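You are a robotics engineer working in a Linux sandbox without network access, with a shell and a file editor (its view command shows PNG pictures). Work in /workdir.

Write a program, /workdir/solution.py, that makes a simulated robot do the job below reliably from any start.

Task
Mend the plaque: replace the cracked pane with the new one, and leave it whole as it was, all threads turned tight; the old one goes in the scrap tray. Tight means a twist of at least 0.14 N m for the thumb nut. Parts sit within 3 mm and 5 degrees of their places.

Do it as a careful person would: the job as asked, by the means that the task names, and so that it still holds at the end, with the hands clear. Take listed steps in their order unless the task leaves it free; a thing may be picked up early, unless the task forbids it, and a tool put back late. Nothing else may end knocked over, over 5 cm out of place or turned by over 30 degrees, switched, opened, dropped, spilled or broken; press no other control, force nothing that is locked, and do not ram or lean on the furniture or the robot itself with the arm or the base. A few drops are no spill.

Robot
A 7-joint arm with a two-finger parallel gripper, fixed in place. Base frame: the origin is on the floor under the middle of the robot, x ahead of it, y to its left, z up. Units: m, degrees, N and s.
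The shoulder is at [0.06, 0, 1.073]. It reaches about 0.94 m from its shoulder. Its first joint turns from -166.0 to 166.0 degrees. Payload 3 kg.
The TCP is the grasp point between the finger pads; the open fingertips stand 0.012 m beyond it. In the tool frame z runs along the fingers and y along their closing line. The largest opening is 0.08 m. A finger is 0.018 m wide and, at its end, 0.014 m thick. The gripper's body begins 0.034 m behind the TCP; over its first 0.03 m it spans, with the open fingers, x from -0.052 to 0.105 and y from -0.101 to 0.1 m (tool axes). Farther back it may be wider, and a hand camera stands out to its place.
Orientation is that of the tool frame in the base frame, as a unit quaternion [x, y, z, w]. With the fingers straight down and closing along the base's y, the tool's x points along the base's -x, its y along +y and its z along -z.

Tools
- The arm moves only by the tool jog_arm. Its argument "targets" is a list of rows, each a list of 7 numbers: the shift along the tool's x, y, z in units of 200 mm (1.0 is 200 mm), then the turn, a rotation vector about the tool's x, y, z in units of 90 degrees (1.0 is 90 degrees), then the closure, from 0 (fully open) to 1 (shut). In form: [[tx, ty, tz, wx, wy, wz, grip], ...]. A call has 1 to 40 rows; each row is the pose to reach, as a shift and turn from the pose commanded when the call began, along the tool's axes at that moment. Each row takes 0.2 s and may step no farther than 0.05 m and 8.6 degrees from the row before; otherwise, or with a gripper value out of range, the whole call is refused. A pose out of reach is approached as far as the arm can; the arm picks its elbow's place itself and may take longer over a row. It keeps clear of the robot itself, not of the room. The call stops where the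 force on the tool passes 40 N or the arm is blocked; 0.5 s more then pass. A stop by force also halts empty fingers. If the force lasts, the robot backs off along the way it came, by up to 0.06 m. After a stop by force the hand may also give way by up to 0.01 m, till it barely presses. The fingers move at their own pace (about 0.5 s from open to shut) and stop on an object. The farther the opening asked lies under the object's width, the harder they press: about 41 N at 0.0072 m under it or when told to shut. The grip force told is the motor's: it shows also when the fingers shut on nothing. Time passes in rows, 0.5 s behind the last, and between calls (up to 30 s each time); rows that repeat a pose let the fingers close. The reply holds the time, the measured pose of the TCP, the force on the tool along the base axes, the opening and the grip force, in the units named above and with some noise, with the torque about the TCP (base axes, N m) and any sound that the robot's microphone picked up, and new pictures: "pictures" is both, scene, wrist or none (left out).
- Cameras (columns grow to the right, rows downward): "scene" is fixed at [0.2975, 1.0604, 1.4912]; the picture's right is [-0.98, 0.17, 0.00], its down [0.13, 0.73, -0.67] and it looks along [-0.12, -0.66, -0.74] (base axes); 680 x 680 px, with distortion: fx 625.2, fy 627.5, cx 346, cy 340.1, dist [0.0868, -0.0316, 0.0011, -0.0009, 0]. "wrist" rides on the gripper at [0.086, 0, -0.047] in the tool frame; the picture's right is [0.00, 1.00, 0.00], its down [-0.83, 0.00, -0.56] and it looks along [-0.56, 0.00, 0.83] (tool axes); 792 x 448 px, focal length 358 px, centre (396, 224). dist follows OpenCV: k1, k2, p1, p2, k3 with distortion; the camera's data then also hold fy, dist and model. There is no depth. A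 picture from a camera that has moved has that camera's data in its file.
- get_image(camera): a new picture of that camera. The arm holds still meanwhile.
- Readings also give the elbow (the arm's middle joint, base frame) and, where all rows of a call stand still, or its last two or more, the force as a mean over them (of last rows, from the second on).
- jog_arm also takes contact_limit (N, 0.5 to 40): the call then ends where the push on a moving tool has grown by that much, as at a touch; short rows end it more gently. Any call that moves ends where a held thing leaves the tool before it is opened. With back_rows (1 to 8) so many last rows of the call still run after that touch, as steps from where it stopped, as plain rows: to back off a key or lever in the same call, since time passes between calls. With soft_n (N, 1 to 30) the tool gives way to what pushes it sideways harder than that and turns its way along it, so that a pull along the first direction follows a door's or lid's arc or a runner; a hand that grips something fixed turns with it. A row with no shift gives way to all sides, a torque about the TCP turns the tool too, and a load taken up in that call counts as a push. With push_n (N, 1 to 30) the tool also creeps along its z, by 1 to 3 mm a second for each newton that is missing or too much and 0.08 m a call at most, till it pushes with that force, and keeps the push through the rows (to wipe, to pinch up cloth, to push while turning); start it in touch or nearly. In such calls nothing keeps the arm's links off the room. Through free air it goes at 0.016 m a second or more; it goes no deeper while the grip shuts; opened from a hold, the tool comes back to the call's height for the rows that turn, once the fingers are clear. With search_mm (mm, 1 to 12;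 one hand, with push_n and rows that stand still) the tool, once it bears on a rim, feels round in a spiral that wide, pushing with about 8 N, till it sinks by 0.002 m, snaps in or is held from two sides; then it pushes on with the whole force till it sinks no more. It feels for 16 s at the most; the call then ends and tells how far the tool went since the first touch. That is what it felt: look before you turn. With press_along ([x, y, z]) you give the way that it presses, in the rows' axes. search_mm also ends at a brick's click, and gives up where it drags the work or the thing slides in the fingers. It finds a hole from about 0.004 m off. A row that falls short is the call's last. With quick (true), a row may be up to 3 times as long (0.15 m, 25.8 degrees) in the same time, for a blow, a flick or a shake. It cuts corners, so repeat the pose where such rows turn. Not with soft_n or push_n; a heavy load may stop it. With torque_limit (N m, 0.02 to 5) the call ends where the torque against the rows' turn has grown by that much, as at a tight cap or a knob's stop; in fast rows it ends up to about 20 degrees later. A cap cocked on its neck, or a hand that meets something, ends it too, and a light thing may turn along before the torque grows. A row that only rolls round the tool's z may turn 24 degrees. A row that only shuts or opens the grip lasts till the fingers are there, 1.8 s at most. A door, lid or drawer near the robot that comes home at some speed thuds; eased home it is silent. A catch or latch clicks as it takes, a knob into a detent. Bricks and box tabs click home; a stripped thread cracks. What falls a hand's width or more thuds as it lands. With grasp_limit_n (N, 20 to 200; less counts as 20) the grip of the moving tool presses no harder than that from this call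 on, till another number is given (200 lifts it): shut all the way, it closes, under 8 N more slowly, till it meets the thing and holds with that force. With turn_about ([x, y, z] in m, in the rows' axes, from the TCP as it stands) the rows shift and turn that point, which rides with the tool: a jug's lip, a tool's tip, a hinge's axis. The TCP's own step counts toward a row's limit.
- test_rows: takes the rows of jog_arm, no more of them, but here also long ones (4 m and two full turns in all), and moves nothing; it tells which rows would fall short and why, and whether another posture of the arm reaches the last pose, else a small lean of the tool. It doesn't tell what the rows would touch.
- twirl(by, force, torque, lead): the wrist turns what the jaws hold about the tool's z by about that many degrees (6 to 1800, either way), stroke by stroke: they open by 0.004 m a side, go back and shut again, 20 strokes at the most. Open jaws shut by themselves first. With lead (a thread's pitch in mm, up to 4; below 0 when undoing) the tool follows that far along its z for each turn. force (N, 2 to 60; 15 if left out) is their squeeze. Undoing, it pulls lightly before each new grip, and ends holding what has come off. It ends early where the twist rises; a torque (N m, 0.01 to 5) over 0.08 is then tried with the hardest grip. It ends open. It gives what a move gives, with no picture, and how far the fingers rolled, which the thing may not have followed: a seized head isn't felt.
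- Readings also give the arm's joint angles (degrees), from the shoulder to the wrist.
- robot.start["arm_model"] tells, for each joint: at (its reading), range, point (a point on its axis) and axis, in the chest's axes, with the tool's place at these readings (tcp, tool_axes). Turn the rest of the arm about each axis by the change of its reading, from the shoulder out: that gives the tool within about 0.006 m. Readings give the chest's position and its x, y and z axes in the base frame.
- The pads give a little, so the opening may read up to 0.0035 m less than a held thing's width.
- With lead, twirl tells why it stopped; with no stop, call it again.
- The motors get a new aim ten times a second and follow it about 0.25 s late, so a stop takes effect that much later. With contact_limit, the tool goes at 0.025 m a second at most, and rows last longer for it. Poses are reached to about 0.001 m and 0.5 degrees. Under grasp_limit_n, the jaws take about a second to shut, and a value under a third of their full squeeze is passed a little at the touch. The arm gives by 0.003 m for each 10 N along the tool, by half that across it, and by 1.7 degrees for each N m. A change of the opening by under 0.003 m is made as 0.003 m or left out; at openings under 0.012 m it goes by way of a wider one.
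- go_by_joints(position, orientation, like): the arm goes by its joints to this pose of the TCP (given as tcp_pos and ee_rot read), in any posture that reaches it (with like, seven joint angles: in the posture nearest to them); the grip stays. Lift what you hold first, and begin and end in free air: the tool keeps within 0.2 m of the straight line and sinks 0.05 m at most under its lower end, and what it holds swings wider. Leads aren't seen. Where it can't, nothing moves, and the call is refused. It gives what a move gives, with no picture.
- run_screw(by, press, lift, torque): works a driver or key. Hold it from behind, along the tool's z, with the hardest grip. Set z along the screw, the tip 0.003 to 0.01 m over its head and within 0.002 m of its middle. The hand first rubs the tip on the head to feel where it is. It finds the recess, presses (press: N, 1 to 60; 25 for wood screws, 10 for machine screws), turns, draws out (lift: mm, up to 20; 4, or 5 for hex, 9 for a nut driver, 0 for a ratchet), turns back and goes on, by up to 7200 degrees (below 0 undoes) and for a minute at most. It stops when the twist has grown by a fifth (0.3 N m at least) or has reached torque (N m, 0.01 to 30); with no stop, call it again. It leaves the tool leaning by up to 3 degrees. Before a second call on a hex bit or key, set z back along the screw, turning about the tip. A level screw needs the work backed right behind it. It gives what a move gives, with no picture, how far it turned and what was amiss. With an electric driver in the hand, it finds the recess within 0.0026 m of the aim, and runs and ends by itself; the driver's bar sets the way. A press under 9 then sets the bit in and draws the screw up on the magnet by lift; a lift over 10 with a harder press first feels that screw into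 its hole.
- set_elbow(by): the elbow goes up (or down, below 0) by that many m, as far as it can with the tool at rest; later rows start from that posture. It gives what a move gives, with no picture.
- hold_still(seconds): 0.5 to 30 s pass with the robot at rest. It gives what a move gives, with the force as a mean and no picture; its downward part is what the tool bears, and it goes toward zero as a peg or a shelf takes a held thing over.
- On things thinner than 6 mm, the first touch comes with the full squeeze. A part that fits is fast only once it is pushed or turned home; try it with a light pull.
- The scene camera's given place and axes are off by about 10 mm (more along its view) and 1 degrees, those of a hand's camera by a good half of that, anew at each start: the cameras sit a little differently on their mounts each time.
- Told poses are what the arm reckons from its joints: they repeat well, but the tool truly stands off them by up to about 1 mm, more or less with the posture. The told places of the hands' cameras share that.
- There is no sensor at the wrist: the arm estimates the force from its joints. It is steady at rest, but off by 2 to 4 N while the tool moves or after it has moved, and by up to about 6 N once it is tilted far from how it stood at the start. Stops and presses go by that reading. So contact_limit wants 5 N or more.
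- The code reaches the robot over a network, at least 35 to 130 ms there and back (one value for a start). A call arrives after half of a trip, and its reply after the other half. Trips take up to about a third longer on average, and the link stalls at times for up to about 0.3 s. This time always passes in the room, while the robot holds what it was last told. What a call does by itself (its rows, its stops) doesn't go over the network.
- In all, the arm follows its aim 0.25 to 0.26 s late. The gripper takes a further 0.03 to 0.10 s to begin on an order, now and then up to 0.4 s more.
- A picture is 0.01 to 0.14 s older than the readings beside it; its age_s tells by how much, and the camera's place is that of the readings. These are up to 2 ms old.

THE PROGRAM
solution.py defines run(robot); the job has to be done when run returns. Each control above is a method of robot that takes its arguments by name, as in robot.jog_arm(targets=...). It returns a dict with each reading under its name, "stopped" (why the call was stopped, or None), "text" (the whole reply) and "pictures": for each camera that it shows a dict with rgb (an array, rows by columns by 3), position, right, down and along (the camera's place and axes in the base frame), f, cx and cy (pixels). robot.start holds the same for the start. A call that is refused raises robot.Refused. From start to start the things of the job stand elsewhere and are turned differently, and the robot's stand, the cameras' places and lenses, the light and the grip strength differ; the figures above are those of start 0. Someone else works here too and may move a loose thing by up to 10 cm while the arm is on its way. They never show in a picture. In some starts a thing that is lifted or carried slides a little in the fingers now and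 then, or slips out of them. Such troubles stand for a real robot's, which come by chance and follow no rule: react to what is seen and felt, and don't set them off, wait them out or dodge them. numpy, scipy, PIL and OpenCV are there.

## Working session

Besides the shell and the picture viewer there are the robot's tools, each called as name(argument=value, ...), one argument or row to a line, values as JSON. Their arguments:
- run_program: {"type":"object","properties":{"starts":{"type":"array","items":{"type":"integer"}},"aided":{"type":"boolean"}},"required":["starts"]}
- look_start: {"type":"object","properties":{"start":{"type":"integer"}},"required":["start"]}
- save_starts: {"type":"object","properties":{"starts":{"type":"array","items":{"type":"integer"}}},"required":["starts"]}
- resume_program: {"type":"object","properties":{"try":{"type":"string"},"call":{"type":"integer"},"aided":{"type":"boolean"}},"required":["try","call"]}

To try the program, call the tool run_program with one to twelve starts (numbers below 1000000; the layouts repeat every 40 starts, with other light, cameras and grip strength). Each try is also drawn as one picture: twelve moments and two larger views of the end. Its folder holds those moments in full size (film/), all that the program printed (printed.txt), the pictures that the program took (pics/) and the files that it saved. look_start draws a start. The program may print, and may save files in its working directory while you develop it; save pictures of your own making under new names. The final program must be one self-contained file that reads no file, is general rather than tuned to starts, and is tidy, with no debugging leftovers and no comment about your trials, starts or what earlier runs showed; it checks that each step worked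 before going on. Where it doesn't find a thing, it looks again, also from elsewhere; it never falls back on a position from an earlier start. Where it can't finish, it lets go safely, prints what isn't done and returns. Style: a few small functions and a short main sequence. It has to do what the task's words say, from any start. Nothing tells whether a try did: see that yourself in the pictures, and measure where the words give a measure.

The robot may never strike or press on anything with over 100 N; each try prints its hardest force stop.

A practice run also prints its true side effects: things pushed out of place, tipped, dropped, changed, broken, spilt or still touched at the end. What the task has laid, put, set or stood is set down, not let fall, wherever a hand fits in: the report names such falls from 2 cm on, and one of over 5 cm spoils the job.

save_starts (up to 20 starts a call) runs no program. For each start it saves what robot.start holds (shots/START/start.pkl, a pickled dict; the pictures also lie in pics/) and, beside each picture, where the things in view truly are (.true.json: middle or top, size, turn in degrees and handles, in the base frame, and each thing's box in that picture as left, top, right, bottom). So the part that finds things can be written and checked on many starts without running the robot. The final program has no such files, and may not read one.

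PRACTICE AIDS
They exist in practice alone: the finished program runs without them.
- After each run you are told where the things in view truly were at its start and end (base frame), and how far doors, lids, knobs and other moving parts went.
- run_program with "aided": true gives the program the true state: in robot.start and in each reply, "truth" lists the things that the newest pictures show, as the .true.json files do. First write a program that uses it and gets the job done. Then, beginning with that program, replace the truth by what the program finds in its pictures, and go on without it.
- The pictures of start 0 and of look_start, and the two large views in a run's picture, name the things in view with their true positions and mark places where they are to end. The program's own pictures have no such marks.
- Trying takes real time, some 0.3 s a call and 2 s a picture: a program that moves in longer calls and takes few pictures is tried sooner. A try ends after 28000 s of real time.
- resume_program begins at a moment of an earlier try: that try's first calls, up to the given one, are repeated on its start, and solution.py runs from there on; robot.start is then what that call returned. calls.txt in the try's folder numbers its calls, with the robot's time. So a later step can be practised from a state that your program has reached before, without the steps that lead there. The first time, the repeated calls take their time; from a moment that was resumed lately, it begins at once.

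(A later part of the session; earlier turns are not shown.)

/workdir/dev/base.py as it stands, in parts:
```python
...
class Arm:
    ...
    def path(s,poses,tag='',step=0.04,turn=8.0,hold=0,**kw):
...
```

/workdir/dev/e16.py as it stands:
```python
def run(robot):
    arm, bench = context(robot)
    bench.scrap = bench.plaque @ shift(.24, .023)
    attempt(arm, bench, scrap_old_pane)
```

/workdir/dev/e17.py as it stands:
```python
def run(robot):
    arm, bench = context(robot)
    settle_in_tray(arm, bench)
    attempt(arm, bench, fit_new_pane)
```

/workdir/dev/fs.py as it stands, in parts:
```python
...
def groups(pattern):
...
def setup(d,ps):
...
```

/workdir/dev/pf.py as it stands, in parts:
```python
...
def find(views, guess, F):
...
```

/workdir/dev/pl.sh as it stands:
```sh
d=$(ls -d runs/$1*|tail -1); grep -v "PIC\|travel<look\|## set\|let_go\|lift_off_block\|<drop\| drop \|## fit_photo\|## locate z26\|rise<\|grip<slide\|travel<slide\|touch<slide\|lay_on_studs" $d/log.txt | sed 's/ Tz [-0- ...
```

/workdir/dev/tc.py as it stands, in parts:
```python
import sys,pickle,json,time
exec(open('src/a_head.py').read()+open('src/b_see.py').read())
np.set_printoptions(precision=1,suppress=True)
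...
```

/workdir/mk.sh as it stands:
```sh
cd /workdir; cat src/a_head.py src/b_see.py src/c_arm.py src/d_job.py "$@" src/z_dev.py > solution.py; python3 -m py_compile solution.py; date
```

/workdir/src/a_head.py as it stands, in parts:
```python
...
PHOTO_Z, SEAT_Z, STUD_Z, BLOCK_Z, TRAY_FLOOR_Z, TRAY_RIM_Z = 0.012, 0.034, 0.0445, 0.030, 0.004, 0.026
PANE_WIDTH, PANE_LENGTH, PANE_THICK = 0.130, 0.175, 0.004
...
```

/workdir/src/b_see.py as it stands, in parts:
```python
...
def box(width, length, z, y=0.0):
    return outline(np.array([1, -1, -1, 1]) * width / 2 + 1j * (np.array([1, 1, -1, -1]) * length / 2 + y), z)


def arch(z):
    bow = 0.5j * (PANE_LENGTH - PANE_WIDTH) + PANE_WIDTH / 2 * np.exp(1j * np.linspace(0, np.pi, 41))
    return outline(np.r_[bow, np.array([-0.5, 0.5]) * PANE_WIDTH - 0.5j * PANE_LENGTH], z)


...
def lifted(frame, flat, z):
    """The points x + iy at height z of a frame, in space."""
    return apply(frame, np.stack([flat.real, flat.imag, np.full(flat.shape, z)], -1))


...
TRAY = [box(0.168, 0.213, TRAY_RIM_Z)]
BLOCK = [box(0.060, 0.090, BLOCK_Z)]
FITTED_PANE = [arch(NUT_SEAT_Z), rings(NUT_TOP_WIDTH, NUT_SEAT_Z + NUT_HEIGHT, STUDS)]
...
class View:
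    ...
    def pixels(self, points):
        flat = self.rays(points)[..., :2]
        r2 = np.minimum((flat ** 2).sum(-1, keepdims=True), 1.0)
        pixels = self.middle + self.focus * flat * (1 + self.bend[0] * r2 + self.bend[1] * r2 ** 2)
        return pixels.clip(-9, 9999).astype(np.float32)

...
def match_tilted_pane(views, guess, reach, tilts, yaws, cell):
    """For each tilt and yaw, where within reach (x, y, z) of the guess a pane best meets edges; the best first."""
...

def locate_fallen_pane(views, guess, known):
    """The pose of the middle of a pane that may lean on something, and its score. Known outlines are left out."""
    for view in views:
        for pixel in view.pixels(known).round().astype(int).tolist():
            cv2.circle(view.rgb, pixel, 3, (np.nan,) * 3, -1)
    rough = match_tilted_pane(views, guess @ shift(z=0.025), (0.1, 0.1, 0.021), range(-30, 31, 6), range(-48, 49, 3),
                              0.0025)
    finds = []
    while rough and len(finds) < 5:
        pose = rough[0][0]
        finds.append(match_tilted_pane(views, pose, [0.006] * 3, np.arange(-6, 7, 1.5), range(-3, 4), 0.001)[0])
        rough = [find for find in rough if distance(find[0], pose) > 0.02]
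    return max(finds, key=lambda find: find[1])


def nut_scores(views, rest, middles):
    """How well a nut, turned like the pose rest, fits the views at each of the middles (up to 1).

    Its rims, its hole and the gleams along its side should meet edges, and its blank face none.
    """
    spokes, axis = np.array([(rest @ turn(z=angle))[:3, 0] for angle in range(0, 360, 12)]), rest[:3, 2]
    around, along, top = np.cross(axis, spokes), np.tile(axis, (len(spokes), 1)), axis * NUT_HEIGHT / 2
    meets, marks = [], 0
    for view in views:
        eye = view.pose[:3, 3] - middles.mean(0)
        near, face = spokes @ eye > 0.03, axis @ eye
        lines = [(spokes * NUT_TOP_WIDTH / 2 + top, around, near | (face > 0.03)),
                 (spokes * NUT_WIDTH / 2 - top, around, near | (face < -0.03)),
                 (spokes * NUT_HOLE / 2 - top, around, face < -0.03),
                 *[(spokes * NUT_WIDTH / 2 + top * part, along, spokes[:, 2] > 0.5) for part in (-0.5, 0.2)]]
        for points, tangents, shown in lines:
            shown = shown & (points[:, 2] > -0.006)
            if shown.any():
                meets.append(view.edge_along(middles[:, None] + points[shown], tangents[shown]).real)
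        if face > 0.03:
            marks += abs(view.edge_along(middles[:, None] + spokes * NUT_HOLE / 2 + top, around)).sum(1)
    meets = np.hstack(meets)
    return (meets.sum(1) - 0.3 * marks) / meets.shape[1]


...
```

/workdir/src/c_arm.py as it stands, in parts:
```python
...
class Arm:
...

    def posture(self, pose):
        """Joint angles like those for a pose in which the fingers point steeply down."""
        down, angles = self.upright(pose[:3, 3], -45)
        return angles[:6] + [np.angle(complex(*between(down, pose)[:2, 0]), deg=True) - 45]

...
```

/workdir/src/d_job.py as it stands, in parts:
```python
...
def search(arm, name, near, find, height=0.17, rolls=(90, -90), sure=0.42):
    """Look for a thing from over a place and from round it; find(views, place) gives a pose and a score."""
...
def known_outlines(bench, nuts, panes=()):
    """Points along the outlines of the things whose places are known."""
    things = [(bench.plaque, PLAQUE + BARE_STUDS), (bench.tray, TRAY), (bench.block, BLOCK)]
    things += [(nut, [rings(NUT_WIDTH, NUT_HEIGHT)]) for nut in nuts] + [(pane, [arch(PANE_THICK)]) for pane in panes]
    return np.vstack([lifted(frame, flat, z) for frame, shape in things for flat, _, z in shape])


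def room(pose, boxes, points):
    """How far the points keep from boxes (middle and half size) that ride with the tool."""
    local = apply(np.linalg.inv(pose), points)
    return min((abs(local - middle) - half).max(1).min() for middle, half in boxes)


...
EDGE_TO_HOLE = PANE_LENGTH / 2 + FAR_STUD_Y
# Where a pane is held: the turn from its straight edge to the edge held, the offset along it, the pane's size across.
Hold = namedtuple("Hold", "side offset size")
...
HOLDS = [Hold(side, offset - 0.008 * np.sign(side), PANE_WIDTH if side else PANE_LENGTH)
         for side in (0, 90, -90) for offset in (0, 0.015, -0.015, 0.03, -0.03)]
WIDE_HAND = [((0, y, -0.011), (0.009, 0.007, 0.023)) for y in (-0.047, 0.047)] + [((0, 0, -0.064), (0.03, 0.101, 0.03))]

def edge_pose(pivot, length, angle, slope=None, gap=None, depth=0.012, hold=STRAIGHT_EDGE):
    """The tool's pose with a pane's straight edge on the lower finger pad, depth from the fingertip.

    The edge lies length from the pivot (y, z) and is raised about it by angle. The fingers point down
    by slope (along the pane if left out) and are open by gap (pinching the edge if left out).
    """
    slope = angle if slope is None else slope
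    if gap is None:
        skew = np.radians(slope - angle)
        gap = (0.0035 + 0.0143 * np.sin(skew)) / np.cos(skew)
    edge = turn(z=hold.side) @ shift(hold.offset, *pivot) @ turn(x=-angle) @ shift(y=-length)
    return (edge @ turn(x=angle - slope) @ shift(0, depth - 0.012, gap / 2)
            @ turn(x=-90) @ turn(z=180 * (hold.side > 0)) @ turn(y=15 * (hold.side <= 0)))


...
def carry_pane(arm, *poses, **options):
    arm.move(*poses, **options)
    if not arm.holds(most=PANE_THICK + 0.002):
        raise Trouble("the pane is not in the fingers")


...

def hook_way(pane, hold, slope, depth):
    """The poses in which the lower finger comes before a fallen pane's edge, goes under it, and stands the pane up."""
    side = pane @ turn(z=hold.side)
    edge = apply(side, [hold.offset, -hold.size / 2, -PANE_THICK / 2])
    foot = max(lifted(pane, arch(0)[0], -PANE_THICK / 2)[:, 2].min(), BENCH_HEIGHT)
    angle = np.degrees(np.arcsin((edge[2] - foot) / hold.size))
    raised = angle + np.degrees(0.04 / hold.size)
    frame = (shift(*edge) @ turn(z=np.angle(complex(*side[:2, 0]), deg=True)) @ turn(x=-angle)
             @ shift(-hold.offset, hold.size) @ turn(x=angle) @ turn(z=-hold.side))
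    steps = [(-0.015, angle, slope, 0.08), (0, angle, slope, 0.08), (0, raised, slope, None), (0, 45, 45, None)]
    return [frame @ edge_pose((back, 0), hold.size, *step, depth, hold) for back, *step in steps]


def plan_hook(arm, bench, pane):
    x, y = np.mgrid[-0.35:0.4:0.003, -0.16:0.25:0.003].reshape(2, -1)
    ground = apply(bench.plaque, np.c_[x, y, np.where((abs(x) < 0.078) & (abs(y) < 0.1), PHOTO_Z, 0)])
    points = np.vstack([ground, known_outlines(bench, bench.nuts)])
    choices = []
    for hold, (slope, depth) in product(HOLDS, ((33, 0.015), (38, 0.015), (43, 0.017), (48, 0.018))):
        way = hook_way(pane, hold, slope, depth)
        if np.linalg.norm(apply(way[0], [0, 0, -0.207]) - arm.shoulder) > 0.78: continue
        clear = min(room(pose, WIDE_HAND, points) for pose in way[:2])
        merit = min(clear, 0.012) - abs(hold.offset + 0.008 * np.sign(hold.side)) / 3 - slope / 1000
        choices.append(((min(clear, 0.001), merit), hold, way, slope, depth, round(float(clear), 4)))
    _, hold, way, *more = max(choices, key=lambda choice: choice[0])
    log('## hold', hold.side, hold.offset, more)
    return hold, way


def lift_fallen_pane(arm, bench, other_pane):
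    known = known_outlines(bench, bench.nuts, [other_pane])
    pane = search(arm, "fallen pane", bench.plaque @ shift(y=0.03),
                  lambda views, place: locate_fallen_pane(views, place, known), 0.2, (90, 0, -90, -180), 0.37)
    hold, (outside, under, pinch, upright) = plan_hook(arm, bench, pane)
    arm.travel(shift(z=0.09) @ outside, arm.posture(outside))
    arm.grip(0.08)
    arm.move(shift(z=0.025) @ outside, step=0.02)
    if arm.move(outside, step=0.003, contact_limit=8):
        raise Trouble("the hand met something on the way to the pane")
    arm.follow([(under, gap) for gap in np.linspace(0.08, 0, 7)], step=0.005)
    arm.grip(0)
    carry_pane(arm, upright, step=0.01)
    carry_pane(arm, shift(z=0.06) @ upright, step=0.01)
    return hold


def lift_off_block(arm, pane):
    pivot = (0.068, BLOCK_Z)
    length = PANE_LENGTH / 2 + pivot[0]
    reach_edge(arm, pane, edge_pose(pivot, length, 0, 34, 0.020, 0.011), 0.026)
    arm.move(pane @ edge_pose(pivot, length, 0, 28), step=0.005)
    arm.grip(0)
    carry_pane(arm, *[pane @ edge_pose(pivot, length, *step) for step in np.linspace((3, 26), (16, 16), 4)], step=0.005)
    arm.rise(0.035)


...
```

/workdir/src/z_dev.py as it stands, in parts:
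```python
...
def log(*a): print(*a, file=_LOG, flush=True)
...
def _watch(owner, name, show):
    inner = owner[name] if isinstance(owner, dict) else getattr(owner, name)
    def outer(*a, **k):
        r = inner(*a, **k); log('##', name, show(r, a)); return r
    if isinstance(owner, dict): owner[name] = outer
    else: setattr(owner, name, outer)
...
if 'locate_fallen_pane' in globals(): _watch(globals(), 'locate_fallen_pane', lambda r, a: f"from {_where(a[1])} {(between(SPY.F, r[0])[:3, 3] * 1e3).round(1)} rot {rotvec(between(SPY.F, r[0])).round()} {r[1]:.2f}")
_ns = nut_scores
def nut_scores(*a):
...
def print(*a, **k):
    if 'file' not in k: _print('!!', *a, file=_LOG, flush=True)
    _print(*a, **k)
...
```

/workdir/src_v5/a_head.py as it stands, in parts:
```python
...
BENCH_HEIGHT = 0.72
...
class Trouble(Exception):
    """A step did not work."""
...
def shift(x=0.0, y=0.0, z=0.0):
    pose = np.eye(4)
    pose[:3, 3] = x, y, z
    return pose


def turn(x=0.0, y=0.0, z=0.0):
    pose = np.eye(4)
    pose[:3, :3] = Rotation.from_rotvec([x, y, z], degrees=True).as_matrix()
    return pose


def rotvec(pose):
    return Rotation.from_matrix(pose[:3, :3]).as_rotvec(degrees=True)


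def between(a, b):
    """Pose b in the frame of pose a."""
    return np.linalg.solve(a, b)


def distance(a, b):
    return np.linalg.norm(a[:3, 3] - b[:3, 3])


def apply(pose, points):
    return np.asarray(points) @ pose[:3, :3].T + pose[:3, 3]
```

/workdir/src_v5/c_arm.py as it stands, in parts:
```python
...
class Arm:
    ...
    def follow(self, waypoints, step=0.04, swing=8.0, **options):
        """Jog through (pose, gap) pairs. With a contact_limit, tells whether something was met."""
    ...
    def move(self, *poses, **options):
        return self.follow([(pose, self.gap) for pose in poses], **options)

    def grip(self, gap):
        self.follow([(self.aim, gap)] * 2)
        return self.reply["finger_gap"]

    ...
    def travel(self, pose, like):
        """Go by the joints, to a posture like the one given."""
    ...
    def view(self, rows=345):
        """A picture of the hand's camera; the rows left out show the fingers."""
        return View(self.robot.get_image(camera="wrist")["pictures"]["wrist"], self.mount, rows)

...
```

View /workdir/pics/decoy.png

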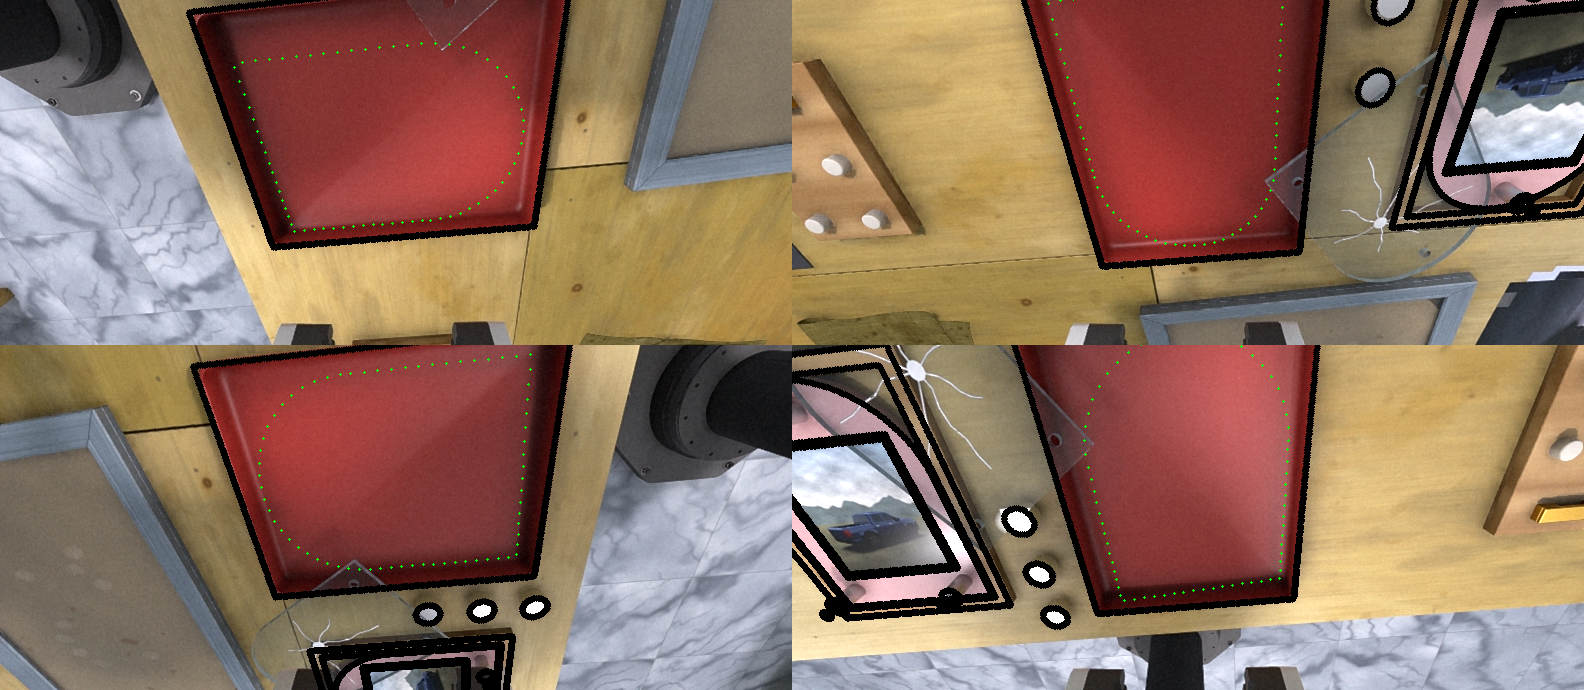

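```bash
cd /workdir && cat > dev/fs3.py <<'E'
import sys; sys.path.insert(0,'/workdir/dev')
from fs import *
sig=float(sys.argv[1])
want={'036002','037002','038011','040030','040059','045002','048026','048077','048125','048160','048168','048176','048184','048192','048200','048240'}
for pat in ('036','037','038','040','045','048'):
  for d,f,ps in groups('/workdir/runs/'+pat+'*'):
    if f[14:17]+f[-7:-4] in want:
        F,views,bench,other,place,t=setup(d,ps)
        for v in views:
            l=np.log(v.rgb+20); v.rgb=(np.exp(float(sys.argv[2])*(l-cv2.GaussianBlur(l,(0,0),sig)))*100-20).astype(np.float32)
        pose,score=locate_fallen_pane(views,place,known_outlines(bench,bench.nuts,other))
        c=apply(np.linalg.inv(F),t['centre'])*1e3; w=between(F,pose)
        print(f[14:17],f[-7:-4],'from',(between(F,place)[:2,3]*1e3).round(),'true',c.round(),t and t['tilt'],'err',(w[:3,3]*1e3-c).round(1),'tilt',round(np.degrees(np.arccos(pose[2,2]))),'%.2f'%score,'OK' if abs(w[:3,3]*1e3-c).max()<6 else '--',flush=True)
E
export OMP_NUM_THREADS=1; (python3 dev/fs3.py 2.5 2 > /tmp/a.txt 2>&1 &) ; python3 dev/fs3.py 5 1.5 > /tmp/b.txt 2>&1; sleep 10; cat /tmp/a.txt; echo; cat /tmp/b.txt
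```

```text
036 002 from [-59.  30.] true [-1.  0. 36.] 0 err [ 22.6 -67.6 -26.7] tilt 3 0.21 --
037 002 from [60. 30.] true [134.   2.  25.] 8 err [-2.1  0.4 -0.9] tilt 8 0.40 OK
038 011 from [-60.  74.] true [-60.  73.  25.] 21 err [ 0.6  4.2 -2.6] tilt 19 0.42 OK
040 030 from [-82.  30.] true [-82.  30.  11.] 9 err [ 1.4 -1.   3.3] tilt 7 0.43 OK
040 059 from [-81.  35.] true [-81.  35.  11.] 8 err [ 1.9 -0.8  0.9] tilt 7 0.42 OK
045 002 from [-7. 40.] true [-60.  73.  25.] 21 err [ 2.3 -3.4  5.4] tilt 23 0.34 OK
048 026 from [98. 30.] true [134.   2.  25.] 8 err [-1.3  0.5  1.7] tilt 9 0.38 OK
048 077 from [101.  31.] true [113.  32.  23.] 7 err [ 1.  -5.5 -0.2] tilt 11 0.32 OK
048 125 from [107.  44.] true [108.  44.  22.] 6 err [-0.1 -2.6  2.1] tilt 8 0.35 OK
048 160 from [-0. 31.] true [86. 70. 21.] 5 err [4.7 8.2 3.4] tilt 13 0.27 --
048 168 from [64. 68.] true [86. 70. 21.] 5 err [-1.1  0.8  2.3] tilt 7 0.38 OK
048 176 from [81. 68.] true [86. 70. 21.] 5 err [0.1 1.1 3.2] tilt 5 0.38 OK
048 184 from [100.  31.] true [86. 70. 21.] 5 err [ 0.5 -1.7 -0.4] tilt 5 0.40 OK
048 192 from [207.   5.] true [86. 70. 21.] 5 err [171.3 -78.1 -13. ] tilt 2 0.27 --
048 200 from [243.   1.] true [86. 70. 21.] 5 err [166.4 -79.6  -2.5] tilt 9 0.29 --
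048 240 from [62. 69.] true [86. 72. 21.] 5 err [0.5 1.2 3.4] tilt 4 0.33 OK

036 002 from [-59.  30.] true [-1.  0. 36.] 0 err [-106.8   28.9  -35.1] tilt 2 0.22 --
037 002 from [60. 30.] true [134.   2.  25.] 8 err [-2.1  0.4 -0.9] tilt 8 0.40 OK
038 011 from [-60.  74.] true [-60.  73.  25.] 21 err [-1.1  1.2  2.2] tilt 22 0.51 OK
040 030 from [-82.  30.] true [-82.  30.  11.] 9 err [ 0.4 -0.8  3.1] tilt 7 0.44 OK
040 059 from [-81.  35.] true [-81.  35.  11.] 8 err [-0.6  1.8  2.7] tilt 10 0.43 OK
045 002 from [-7. 40.] true [-60.  73.  25.] 21 err [0.5 0.9 0.3] tilt 19 0.48 OK
048 026 from [98. 30.] true [134.   2.  25.] 8 err [ 0.3 -0.3  2.6] tilt 8 0.40 OK
048 077 from [101.  31.] true [113.  32.  23.] 7 err [ 1.  -5.5 -0.2] tilt 11 0.33 OK
048 125 from [107.  44.] true [108.  44.  22.] 6 err [-0.2 -0.6  2.9] tilt 6 0.39 OK
048 160 from [-0. 31.] true [86. 70. 21.] 5 err [-22.3   0.5  -2.9] tilt 6 0.26 --
048 168 from [64. 68.] true [86. 70. 21.] 5 err [ 1.3 -1.1  2.7] tilt 4 0.39 OK
048 176 from [81. 68.] true [86. 70. 21.] 5 err [0.1 1.1 3.2] tilt 5 0.39 OK
048 184 from [100.  31.] true [86. 70. 21.] 5 err [-0.3  0.5  3.6] tilt 6 0.41 OK
048 192 from [207.   5.] true [86. 70. 21.] 5 err [151.8 -68.   12. ] tilt 3 0.31 --
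048 200 from [243.   1.] true [86. 70. 21.] 5 err [169.6 -63.9  10.7] tilt 15 0.34 --
048 240 from [62. 69.] true [86. 72. 21.] 5 err [-5.8  5.8 11.7] tilt 19 0.25 --
```

```bash
cd /workdir && python3 - <<'E'
s=open('src/b_see.py').read()
a=s.index('def locate_fallen_pane'); b=s.index('def nut_scores')
s=s[:a]+'''def unexplained(view, known):
    """The view without its soft shading, and without the outlines that run through the known points."""
    view.rgb = 100 * ((view.rgb + 20) / cv2.GaussianBlur(view.rgb + 20, (0, 0), 4)) ** 1.6 - 20
    for pixel in view.pixels(known).round().astype(int).tolist():
        cv2.circle(view.rgb, pixel, 3, (np.nan,) * 3, -1)
    return view


def locate_fallen_pane(views, guess, known):
    """The pose of the underside of a pane that may lean on something, and its score."""
    def refine(pose):
        return match_tilted_pane(views, pose, [0.006] * 3, np.arange(-6, 7, 1.5), range(-3, 4), 0.001)[0]

    views, finds = [unexplained(view, known) for view in views], []
    rough = match_tilted_pane(views, guess @ shift(z=0.025), (0.1, 0.1, 0.021), range(-30, 31, 6), range(-48, 49, 3),
                              0.0025)
    while rough and len(finds) < 5:
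        finds.append(refine(rough[0][0]))
        rough = [find for find in rough if distance(find[0], rough[0][0]) > 0.02]
    top, score = refine(max(finds, key=lambda find: find[1])[0])
    return top @ shift(z=-PANE_THICK), score


'''+s[b:]
s=s.replace("BLOCK = [box(0.060","TRAY_FLOOR = [box(0.157, 0.202, TRAY_FLOOR_Z)]\nBLOCK = [box(0.060")
open('src/b_see.py','w').write(s)
s=open('src/d_job.py').read()
s=s.replace("(bench.tray, TRAY), (bench.block, BLOCK)]","(bench.tray, TRAY + TRAY_FLOOR), (bench.block, BLOCK)]")
s=s.replace("-hold.size / 2, -PANE_THICK / 2])","-hold.size / 2, 0])").replace("arch(0)[0], -PANE_THICK / 2)","arch(0)[0], 0)")
open('src/d_job.py','w').write(s)
E
cat > dev/fs4.py <<'E'
import sys; sys.path.insert(0,'/workdir/dev')
from fs import *
for d,f,ps in groups('/workdir/runs/'+sys.argv[1]+'*'):
    if f[-7:-4] in sys.argv[2:]:
        F,views,bench,other,place,t=setup(d,ps)
        pane,score=locate_fallen_pane(views,place,known_outlines(bench,bench.nuts,other))
        w=between(F,pane); print(w[:3,3]*1e3,rotvec(w),score)
        if score<.37: continue
        x, y = np.mgrid[-0.35:0.4:0.003, -0.16:0.25:0.003].reshape(2, -1)
        ground = apply(bench.plaque, np.c_[x, y, np.where((abs(x) < 0.078) & (abs(y) < 0.1), PHOTO_Z, np.where((abs(x-.24)<.08)&(abs(y)<.1),.004,0))])
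        points = np.vstack([ground, known_outlines(bench, bench.nuts)])
        for side in (0,90,-90):
            for off in np.arange(-.06,.061,.015):
                h=Hold(side,off-.008*np.sign(side),PANE_WIDTH if side else PANE_LENGTH)
                print(side,round(h.offset,3),'z',round((apply(pane@turn(z=side),[h.offset,-h.size/2,0])[2]-.72)*1e3),[round(1e3*min(room(p,WIDE_HAND,points) for p in hook_way(pane,h,sl,.015)[:2])) for sl in (25,30,35,40,45)])
E
python3 dev/fs4.py 048 034 192 200
```

```text
[133.881   1.547  24.174] [-2.076 -9.217 29.953] 0.4378804347826087
0 -0.06 z 22 [-15, -11, -7, -5, -5]
0 -0.045 z 24 [-15, -12, -8, -4, 0]
0 -0.03 z 26 [-13, -10, -7, -6, -6]
0 -0.015 z 29 [-12, -9, -6, -6, -5]
0 0.0 z 31 [-10, -7, -4, -1, 0]
0 0.015 z 33 [-9, -6, -4, -1, 2]
0 0.03 z 35 [-13, -11, -8, -5, -2]
0 0.045 z 37 [-18, -16, -13, -9, -5]
0 0.06 z 39 [-22, -18, -15, -11, -7]
90 -0.068 z 39 [-11, -6, -1, 3, 6]
90 -0.053 z 38 [-7, -3, 1, 5, 9]
90 -0.038 z 36 [-7, -4, 0, 4, 8]
90 -0.023 z 35 [-8, -4, -1, 3, 7]
90 -0.008 z 34 [-9, -5, -1, 2, 5]
90 0.007 z 33 [-12, -11, -8, -5, -3]
90 0.022 z 32 [-21, -19, -16, -14, -11]
90 0.037 z 31 [-28, -24, -20, -15, -12]
90 0.052 z 30 [-26, -25, -21, -16, -12]
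-90 -0.052 z 11 [-29, -29, -25, -21, -18]
-90 -0.037 z 12 [-29, -28, -24, -21, -17]
-90 -0.022 z 13 [-30, -27, -23, -20, -16]
-90 -0.007 z 14 [-29, -26, -23, -19, -16]
-90 0.008 z 15 [-30, -26, -22, -18, -15]
-90 0.023 z 17 [-29, -25, -22, -22, -22]
-90 0.038 z 18 [-28, -28, -27, -27, -26]
-90 0.053 z 19 [-27, -23, -20, -17, -16]
-90 0.068 z 20 [-22, -21, -19, -16, -12]
[142.17  -72.051  -2.982] [ 1.241 -3.263  1.959] 0.20902173913043476
[145.437 -74.311   0.767] [ 5.601 -1.522  0.212] 0.2070108695652174
```

```bash
cd /workdir && python3 - <<'E'
s=open('src/d_job.py').read()
a=s.index('def plan_hook'); b=s.index('def lift_off_block')
s=s[:a]+'''def plan_hook(arm, bench, pane):
    """The hold and the way to it that leave the hand most room, with the fingers sloping least."""
    x, y = np.mgrid[-0.35:0.4:0.003, -0.16:0.25:0.003].reshape(2, -1)
    ground = np.c_[x, y, np.where((abs(x) < 0.078) & (abs(y) < 0.1), PHOTO_Z, 0.003)]
    points, choices = np.vstack([apply(bench.plaque, ground), known_outlines(bench, bench.nuts)]), []
    for hold, slope in product(HOLDS, (28, 32, 36, 40)):
        way = hook_way(pane, hold, slope)
        clear = min(room(pose, WIDE_HAND, points) for pose in way[:2])
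        if clear > 0 and np.linalg.norm(apply(way[0], [0, 0, -0.207]) - arm.shoulder) < 0.78:
            choices.append((min(clear, 0.005) - abs(hold.offset) / 8 - slope / 2500, hold, way, slope, clear))
    if not choices:
        raise Trouble("no finger fits under the fallen pane")
    log('## hold', *max(choices, key=lambda choice: choice[0])[1::2], max(choices, key=lambda choice: choice[0])[4])
    return max(choices, key=lambda choice: choice[0])[1:3]


def lift_fallen_pane(arm, bench, other_pane):
    """Find a pane that has fallen, put the lower finger under a raised edge, and shut. Returns the hold."""
    known = known_outlines(bench, bench.nuts, [other_pane])
    pane = search(arm, "fallen pane", bench.plaque @ shift(y=0.03),
                  lambda views, place: locate_fallen_pane(views, place, known), 0.2, (90, 0, -90, -180), 0.35)
    hold, (outside, under, upright) = plan_hook(arm, bench, pane)
    arm.travel(shift(z=0.09) @ outside, arm.posture(outside))
    arm.grip(0.08)
    arm.move(shift(z=0.025) @ outside, step=0.02)
    if arm.move(outside, step=0.003, contact_limit=8):
        raise Trouble("the hand met something on the way to the pane")
    arm.follow([(under, gap) for gap in np.linspace(0.08, 0, 7)], step=0.005)
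    arm.grip(0)
    carry_pane(arm, upright, shift(z=0.06) @ upright, step=0.01)
    return hold


'''+s[b:]
a=s.index('def hook_way'); b=s.index('def plan_hook')
s=s[:a]+'''def hook_way(pane, hold, slope):
    """The poses in which the lower finger comes before a fallen pane's edge, goes under it, and stands the pane up."""
    side = pane @ turn(z=hold.side)
    edge = apply(side, [hold.offset, -hold.size / 2, 0])
    foot = max(lifted(pane, arch(0)[0], 0)[:, 2].min(), BENCH_HEIGHT)
    angle = np.degrees(np.arcsin((edge[2] - foot) / hold.size))
    frame = (shift(*edge) @ turn(z=np.angle(complex(*side[:2, 0]), deg=True)) @ turn(x=-angle)
             @ shift(-hold.offset, hold.size) @ turn(x=angle) @ turn(z=-hold.side))
    steps = ((-0.015, angle, slope, 0.08), (0, angle, slope, 0.08), (0, 45, 45, None))
    return [frame @ edge_pose((back, 0), hold.size, *step, 0.015, hold) for back, *step in steps]


'''+s[b:]
open('src/d_job.py','w').write(s)
E
sed -i 's/PL(\[^)\]\*)\/\/;/PL([^)]*)\/\/; s\/N([^)]*)\/\/g;/' dev/pl.sh; ./mk.sh dev/ctx_now.py dev/e16.py
```

```text
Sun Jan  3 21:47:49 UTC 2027
```

resume_program(
  try="035_start2014",
  call=111,
  aided=true,
)

```text
start 2014: the program ran to its end; ended at 1066 s after 221 calls; force stops 0; side effects: none; picture: runs/050_start2014/film.png
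truly, at the start (base frame, m): new pane middle [0.297, 0.778, 0.752], turned -45.0 degrees; thumb nut middle [0.355, 0.621, 0.765], turned -45.0 degrees; thumb nut middle [0.423, 0.553, 0.765], turned -45.0 degrees; thumb nut middle [0.487, 0.685, 0.765], turned -45.0 degrees; cracked pane middle [0.438, 0.636, 0.756], turned -45.0 degrees; scrap top [0.608, 0.467, 0.724], turned -45.0 degrees; scrap tray middle [0.608, 0.467, 0.733], turned -45.0 degrees
truly, at the end (base frame, m): new pane middle [0.297, 0.778, 0.752], turned -45.0 degrees; thumb nut middle [0.471, 0.507, 0.727], turned -104.0 degrees; thumb nut middle [0.437, 0.474, 0.727], turned -101.0 degrees; thumb nut middle [0.506, 0.541, 0.727], turned -102.0 degrees; cracked pane middle [0.534, 0.543, 0.745], turned -15.0 degrees; scrap top [0.609, 0.466, 0.724], turned -45.0 degrees; scrap tray middle [0.609, 0.466, 0.733], turned -45.0 degrees; arched plaque middle [0.438, 0.637, 0.742], turned -45.0 degrees; large picture frame middle [0.746, 0.746, 0.727], turned 138.0 degrees; grey frame glass middle [0.746, 0.746, 0.727], turned 138.0 degrees; spotted backing board middle [0.746, 0.746, 0.724], turned 138.0 degrees; wall bumper middle [0.793, 0.282, 0.735], turned -45.0 degrees; wall bumper middle [0.826, 0.316, 0.735], turned -45.0 degrees; brass hanger middle [0.776, 0.232, 0.735], turned -45.0 degrees
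scrap_old_pane: no finger fits under the fallen pane
scrap_old_pane: no finger fits under the fallen pane
scrap_old_pane: no finger fits under the fallen pane
scrap_old_pane: no finger fits under the fallen pane
scrap_old_pane: no finger fits under the fallen pane
```

```bash
cd /workdir && sh dev/pl.sh 050 | grep -v "## locate z" | head -40
```

```text
 >> NEW(-199.8,1.0,32 y-0 t0 h4)    OLD(133.9,2.2,25 y30 t8 h33)  TR(241.4,0.8,13 y-0 t0 h26)
## locate_fallen_pane from (0.0,30.4 y0.2) [ 9.1 -72.7 6.5] rot [ 7. -2. 3.] 0.21
## locate_fallen_pane from (100.0,30.8 y0.2) [133.9 2.5 23. ] rot [-3. -8. 30.] 0.37
## locate_fallen_pane from (133.9,2.5 y0.2) [135.4 0.7 19.3] rot [-3. -4. 29.] 0.43
!! scrap_old_pane: no finger fits under the fallen pane
## locate_fallen_pane from (0.1,30.4 y0.2) [ -5. -73.3 11.5] rot [10. -2. 2.] 0.20
## locate_fallen_pane from (100.1,30.7 y0.2) [132.5 2.4 23. ] rot [ -4. -10. 30.] 0.37
## locate_fallen_pane from (132.5,2.4 y0.2) [134.7 2.1 24. ] rot [-3. -8. 30.] 0.43
!! scrap_old_pane: no finger fits under the fallen pane
## locate_fallen_pane from (-0.0,30.5 y0.1) [ 26.1 -71.6 14.7] rot [11. -5. 7.] 0.20
## locate_fallen_pane from (100.0,30.8 y0.1) [134.2 3. 23.5] rot [-3. -7. 30.] 0.37
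## locate_fallen_pane from (134.2,3.0 y0.1) [133.2 2.7 23.3] rot [-3. -9. 30.] 0.42
!! scrap_old_pane: no finger fits under the fallen pane
## locate_fallen_pane from (-0.0,30.5 y0.1) [ 10.1 -69.9 19.3] rot [ 12. -13. 13.] 0.19
## locate_fallen_pane from (100.0,30.8 y0.1) [133.5 1.2 23.9] rot [-2. -9. 31.] 0.36
## locate_fallen_pane from (133.5,1.2 y0.1) [133.2 1.1 24.2] rot [ -2. -10. 30.] 0.43
!! scrap_old_pane: no finger fits under the fallen pane
## locate_fallen_pane from (-0.1,30.5 y0.1) [ 11.7 -70.2 18.1] rot [ 12. -13. 13.] 0.19
## locate_fallen_pane from (99.9,30.7 y0.1) [133.5 2.9 22.6] rot [-4. -8. 30.] 0.38
## locate_fallen_pane from (133.5,2.9 y0.1) [133.9 1.7 24.1] rot [ -2. -10. 30.] 0.42
!! scrap_old_pane: no finger fits under the fallen pane
```

```bash
cd /workdir && python3 - <<'E'
s=open('src/d_job.py').read()
a=s.index('# Where a pane is held'); b=s.index('WIDE_HAND =')
s=s[:a]+'''# How a pane is held: the turn from its straight edge to the edge held, the hand's swivel about the closing line,
# the offset along the edge, and the pane's size across.
Hold = namedtuple("Hold", "side swivel offset size")
STRAIGHT_EDGE = Hold(0, 15, 0.0, PANE_LENGTH)
HOLDS = [Hold(side, swivel, offset - 0.008 * np.sign(side), PANE_WIDTH if side else PANE_LENGTH)
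         for side, swivel, offset in product((0, 90, -90), (0, 15, 30), np.linspace(-0.03, 0.03, 5))]
'''+s[b:]
s=s.replace("turn(y=15 * (hold.side <= 0)))","turn(y=hold.swivel))")
open('src/d_job.py','w').write(s)
E
cat > dev/fs4.py <<'E'
import sys; sys.path.insert(0,'/workdir/dev')
from fs import *
for d,f,ps in groups('/workdir/runs/'+sys.argv[1]+'*'):
    if f[-7:-4] in sys.argv[2:]:
        F,views,bench,other,place,t=setup(d,ps)
        pane,score=locate_fallen_pane(views,place,known_outlines(bench,bench.nuts,other))
        w=between(F,pane); print(w[:3,3]*1e3,rotvec(w),score)
        if score<.35: continue
        x, y = np.mgrid[-0.35:0.4:0.003, -0.16:0.25:0.003].reshape(2, -1)
        ground = apply(bench.plaque, np.c_[x, y, np.where((abs(x) < 0.078) & (abs(y) < 0.1), PHOTO_Z, .003)])
        points = np.vstack([ground, known_outlines(bench, bench.nuts)])
        for h in HOLDS:
            p=hook_way(pane,h,36)[0]
            print(h.side,h.swivel,round(h.offset,3),'z',round((apply(pane@turn(z=h.side),[h.offset,-h.size/2,0])[2]-.72)*1e3),'reach %.3f'%np.linalg.norm(apply(p,[0,0,-.207])-[.06,0,1.073]),'camz %.3f'%(apply(p,[.105,0,-.034])[2]-.72),[round(1e3*min(room(p,WIDE_HAND,points) for p in hook_way(pane,h,sl)[:2])) for sl in (28,32,36,40)])
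E
python3 dev/fs4.py 048 034 | awk 'NR==1 || NR%5==4'; python3 dev/fs4.py 045 011 | awk 'NR==1 || NR%5==3'
```

```text
[133.881   1.547  24.174] [-2.076 -9.217 29.953] 0.4378804347826087
0 0 0.0 z 31 reach 0.540 camz 0.081 [-9, -8, -6, -5]
0 15 0.0 z 31 reach 0.516 camz 0.097 [-11, -8, -5, -3]
0 30 0.0 z 31 reach 0.511 camz 0.110 [-13, -11, -8, -7]
90 0 -0.008 z 34 reach 0.851 camz 0.085 [-6, -3, 0, 3]
90 15 -0.008 z 34 reach 0.890 camz 0.100 [-14, -11, -8, -6]
90 30 -0.008 z 34 reach 0.922 camz 0.113 [-20, -18, -16, -13]
-90 0 0.008 z 15 reach 0.672 camz 0.066 [-26, -23, -22, -22]
-90 15 0.008 z 15 reach 0.725 camz 0.081 [-27, -24, -21, -18]
-90 30 0.008 z 15 reach 0.778 camz 0.094 [-29, -26, -24, -21]
[-59.578  74.422  23.446] [ -3.33  -21.538  -8.545] 0.5081521739130435
0 0 -0.015 z 20 reach 0.545 camz 0.071 [-16, -13, -11, -11]
0 15 -0.015 z 20 reach 0.582 camz 0.086 [-17, -15, -12, -10]
0 30 -0.015 z 20 reach 0.630 camz 0.099 [-20, -18, -15, -13]
90 0 -0.023 z 48 reach 0.654 camz 0.099 [-2, 1, 4, 7]
90 15 -0.023 z 48 reach 0.708 camz 0.114 [-5, -2, 0, 3]
90 30 -0.023 z 48 reach 0.761 camz 0.127 [-7, -6, -4, -2]
-90 0 -0.007 z -1 reach 0.861 camz 0.050 [-29, -28, -25, -22]
-90 15 -0.007 z -1 reach 0.901 camz 0.065 [-30, -29, -26, -23]
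-90 30 -0.007 z -1 reach 0.935 camz 0.078 [-30, -29, -29, -26]
```

```bash
cd /workdir && python3 - <<'E'
s=open('src/d_job.py').read()
s=s.replace("(0, 15, 30), np.linspace","(15, 0, -15, -30), np.linspace")
s=s.replace('''        way = hook_way(pane, hold, slope)
        clear = min(room(pose, WIDE_HAND, points) for pose in way[:2])
        if clear > 0 and np.linalg.norm(apply(way[0], [0, 0, -0.207]) - arm.shoulder) < 0.78:
            choices.append((min(clear, 0.005) - abs(hold.offset) / 8 - slope / 2500, hold, way, slope, clear))
''','''        way = hook_way(pane, hold, slope)
        clear = arm.reaches(way[0]) and min(room(pose, WIDE_HAND, points) for pose in way[:2])
        if clear > 0:
            choices.append((min(clear, 0.005) - abs(hold.offset) / 8 - (slope + abs(hold.swivel) / 5) / 2500, hold, way, slope, clear))
''')
open('src/d_job.py','w').write(s)
s=open('src/c_arm.py').read()
s=s.replace('''    def posture(self, pose):''','''    def reaches(self, pose):
        return np.linalg.norm(apply(pose, [0, 0, -0.207]) - self.shoulder) < 0.78

    def posture(self, pose):''')
open('src/c_arm.py','w').write(s)
E
grep -n "hold_still" runs/033_start1046/calls.txt | head -3; cat runs/033_start1046/printed.txt | head -3; ./mk.sh dev/ctx_now.py dev/e17.py
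```

```text
161:161 499.8 s hold_still
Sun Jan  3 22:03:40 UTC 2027
```

resume_program(
  try="032_start1046",
  call=163,
  aided=true,
)

```text
start 1046: the program ran to its end; ended at 771 s after 107 calls; force stops 0; side effects: none; picture: runs/051_start1046/film.png
truly, at the start (base frame, m): new pane middle [0.226, 0.778, 0.752], turned -45.0 degrees; thumb nut middle [0.284, 0.621, 0.765], turned -45.0 degrees; thumb nut middle [0.352, 0.553, 0.765], turned -45.0 degrees; thumb nut middle [0.416, 0.685, 0.765], turned -45.0 degrees; cracked pane middle [0.368, 0.636, 0.756], turned -45.0 degrees; scrap top [0.538, 0.469, 0.724], turned -45.0 degrees; scrap tray middle [0.538, 0.469, 0.733], turned -45.0 degrees; arched plaque middle [0.368, 0.636, 0.742], turned -45.0 degrees
truly, at the end (base frame, m): new pane middle [0.368, 0.637, 0.756], turned -45.0 degrees; thumb nut middle [0.401, 0.507, 0.727], turned -110.0 degrees; thumb nut middle [0.367, 0.473, 0.727], turned -103.0 degrees; thumb nut middle [0.435, 0.541, 0.727], turned -103.0 degrees; cracked pane middle [0.555, 0.484, 0.726], turned -46.0 degrees; scrap top [0.542, 0.474, 0.724], turned -45.0 degrees; arched plaque middle [0.368, 0.637, 0.742], turned -45.0 degrees; scrap tray middle [0.542, 0.474, 0.733], turned -45.0 degrees; large picture frame middle [0.675, 0.746, 0.727], turned 138.0 degrees; grey frame glass middle [0.675, 0.746, 0.727], turned 138.0 degrees; spotted backing board middle [0.675, 0.746, 0.724], turned 138.0 degrees; silver pickup picture middle [0.453, 0.982, 0.72], its own corners [[0.293, 0.975, 0.72], [0.418, 0.826, 0.72], [0.614, 0.989, 0.72], [0.488, 1.139, 0.72]], 100% lying open; purple brochure page middle [0.476, 0.988, 0.72], its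 own corners [[0.437, 0.816, 0.72], [0.65, 1.012, 0.72], [0.515, 1.16, 0.72], [0.301, 0.964, 0.721]], 100% lying open; black pickup picture middle [0.487, 0.992, 0.721], its own corners [[0.456, 0.813, 0.72], [0.666, 1.023, 0.72], [0.518, 1.171, 0.72], [0.308, 0.961, 0.721]], 100% lying open
truly, parts that move: left steel tab turns from 0 (shut) to 100 (open) degrees: 100 at the start, 100 to 100 on the way, 100 at the end
```

```bash
cd /workdir && sh dev/pl.sh 051 | head -60
```

```text
 >> NEW(-49.5,34.8,26 y4 t23 h53)   OLD(239.7,25.7,6 y-1 t0 h4) TR(237.7,9.5,13 y0 t0 h26) 
## locate z4 (240.1,26.6 y-0.5) 0.83
## locate z15 (239.8,30.0 y-0.3) 0.41
## locate z34 (0.8,4.2 y0.1) 0.23
## locate z39 (1.6,-2.2 y0.3) 0.19
## locate z44 (-2.5,10.1 y0.3) 0.21
## locate z30 (-200.4,-6.4 y0.3) 0.72
## locate z30 (-164.9,38.4 y0.3) 0.16
## locate_fallen_pane from (-0.6,30.8 y0.3) [-47.7 36.5 22.9] rot [ 1. -21. 4.] 0.48
## locate_fallen_pane from (-47.7,36.5 y0.3) [-46.8 33.8 21.3] rot [ 1. -22. 5.] 0.50
## hold Hold(side=90, swivel=0, offset=np.float64(0.006999999999999999), size=0.13) 40 0.005206373372101586
41 travel<LF go_b t634 [ -0.7 44.4 165. ] F [1. 4. 2.] g 35.8 0 q 31 54 32 79 31 53 -18 
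42 grip<LF [ -0.9 44.6 165.3] F [1. 4. 2.] g 79.7 0 q 31 54 32 79 31 53 -18 
43 LF [ -0.7 44.9 100.1] F [-1. 3. 2.] g 79.7 0 q 32 62 31 76 30 51 -21 
44 LF [-0.1 44.9 74.6] F [-1. 2. 2.] g 79.7 0 q 33 64 31 74 30 50 -22 
45 LF [-15.6 43.4 75.4] F [-1. 1. 4.] g 3.8 39 q 34 65 31 74 30 49 -22 
 >> NEW(-70.0,32.6,38 y5 t34 h77)
46 grip<LF [-15.5 43.3 75.4] F [-0. 1. 5.] g 3.8 39 q 34 65 31 74 30 49 -22 
47 carry_pane<LF [-20.2 42.9 150.4] F [-1. 2. 0.] g 3.5 39 q 36 55 29 79 28 51 -14 
 >> NEW(-67.2,32.6,104 y5 t44 h96)
48 carry_pane<lay_on_block [-164.6 0.7 113.5] F [-2. 1. 3.] g 3.5 39 q 47 59 32 81 30 34 -7 
 >> NEW(-212.0,-5.7,67 y1 t45 h95)
49 lay_on_block [-144.3 1.9 60.1] F [-1. 2. 6.] g 8.3 39 q 52 61 24 78 24 34 -1 
 >> NEW(-207.7,-5.7,38 y0 t14 h37)
50 grip<lay_on_block [-144.2 2.2 60.1] F [-0. 1. 2.] g 59.5 0 q 53 61 24 78 24 34 -1 
 >> NEW(-207.0,-5.0,32 y1 t0 h4)
51 lay_on_block [-131.1 0.8 78.3] F [-2. 1. 1.] g 59.5 0 q 51 58 24 82 24 34 -2 
## locate z30 (-200.8,-6.4 y0.3) 0.62
## locate z30 (-206.2,-4.9 y0.6) 0.67
63 slide_pane<settle_pane<settle_on_block<fit_n [-203.5 -8.3 58.1] F [-1. 0. 2.] g 24.6 0 q 82 72 -7 46 7 62 -2 
 >> NEW(-207.0,-5.0,32 y0 t0 h4)
67 slide_pane<settle_pane<settle_on_block<fit_n [-198.3 -31.4 46.2] F [-1. 3. 6.] g 24.3 0 q 83 65 -6 61 7 54 -2 
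 >> NEW(-201.2,-27.6,32 y0 t0 h4)
## locate z30 (-200.7,-28.0 y0.1) 0.67
 >> NEW(-201.2,-27.6,33 y0 t1 h7)
 >> NEW(-201.3,-26.1,51 y0 t16 h51)
 >> NEW(-200.5,-25.4,86 y0 t16 h52)
 >> NEW(-0.6,3.2,83 y0 t18 h59)
 >> NEW(-1.3,3.9,66 y0 t17 h56)
 >> NEW(-2.0,1.8,43 y-1 t6 h25)
 >> NEW(-2.7,1.1,41 y-1 t4 h17)
## locate z34 (0.6,0.7 y1.2) 0.36
## locate z39 (-1.8,0.1 y-1.3) 0.41
## locate z44 (1.2,-0.9 y-4.1) 0.37
97 slide_pane<settle_pane<settle_on_plaque<fit_ [ -1.4 -23.6 67.2] F [-1. 2. 3.] g 24.3 0 q 59 46 7 93 -8 41 5 
101 slide_pane<settle_pane<settle_on_plaque<fit_ [ 3.2 -23.8 53.9] F [-0. 0. 2.] g 24.3 0 q 58 48 7 93 -9 40 3 
 >> NEW(-0.6,0.4,36 y0 t0 h4)
## locate z34 (0.6,1.1 y-0.1) 0.66
## locate z39 (0.6,1.1 y0.4) 0.45
## locate z44 (11.7,8.3 y-0.1) 0.35
```

```bash
cd /workdir && python3 - <<'E'
s=open('src/z_dev.py').read()
s=s.replace("_ns = nut_scores","""def _ctx(r, a):
    open('ctx.txt', 'w').write(repr((float(sum(SPY.start['pictures']['scene']['position'])), a[1].plaque.tolist(), a[0].mount.tolist())) + ',\\n'); SPY.F = a[1].plaque
_watch(globals(), 'survey_plaque', _ctx)
_ns = nut_scores""",1)
open('src/z_dev.py','w').write(s)
E
./mk.sh; rm -rf src_v6; cp -r src src_v6
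```

```text
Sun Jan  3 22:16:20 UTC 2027
```

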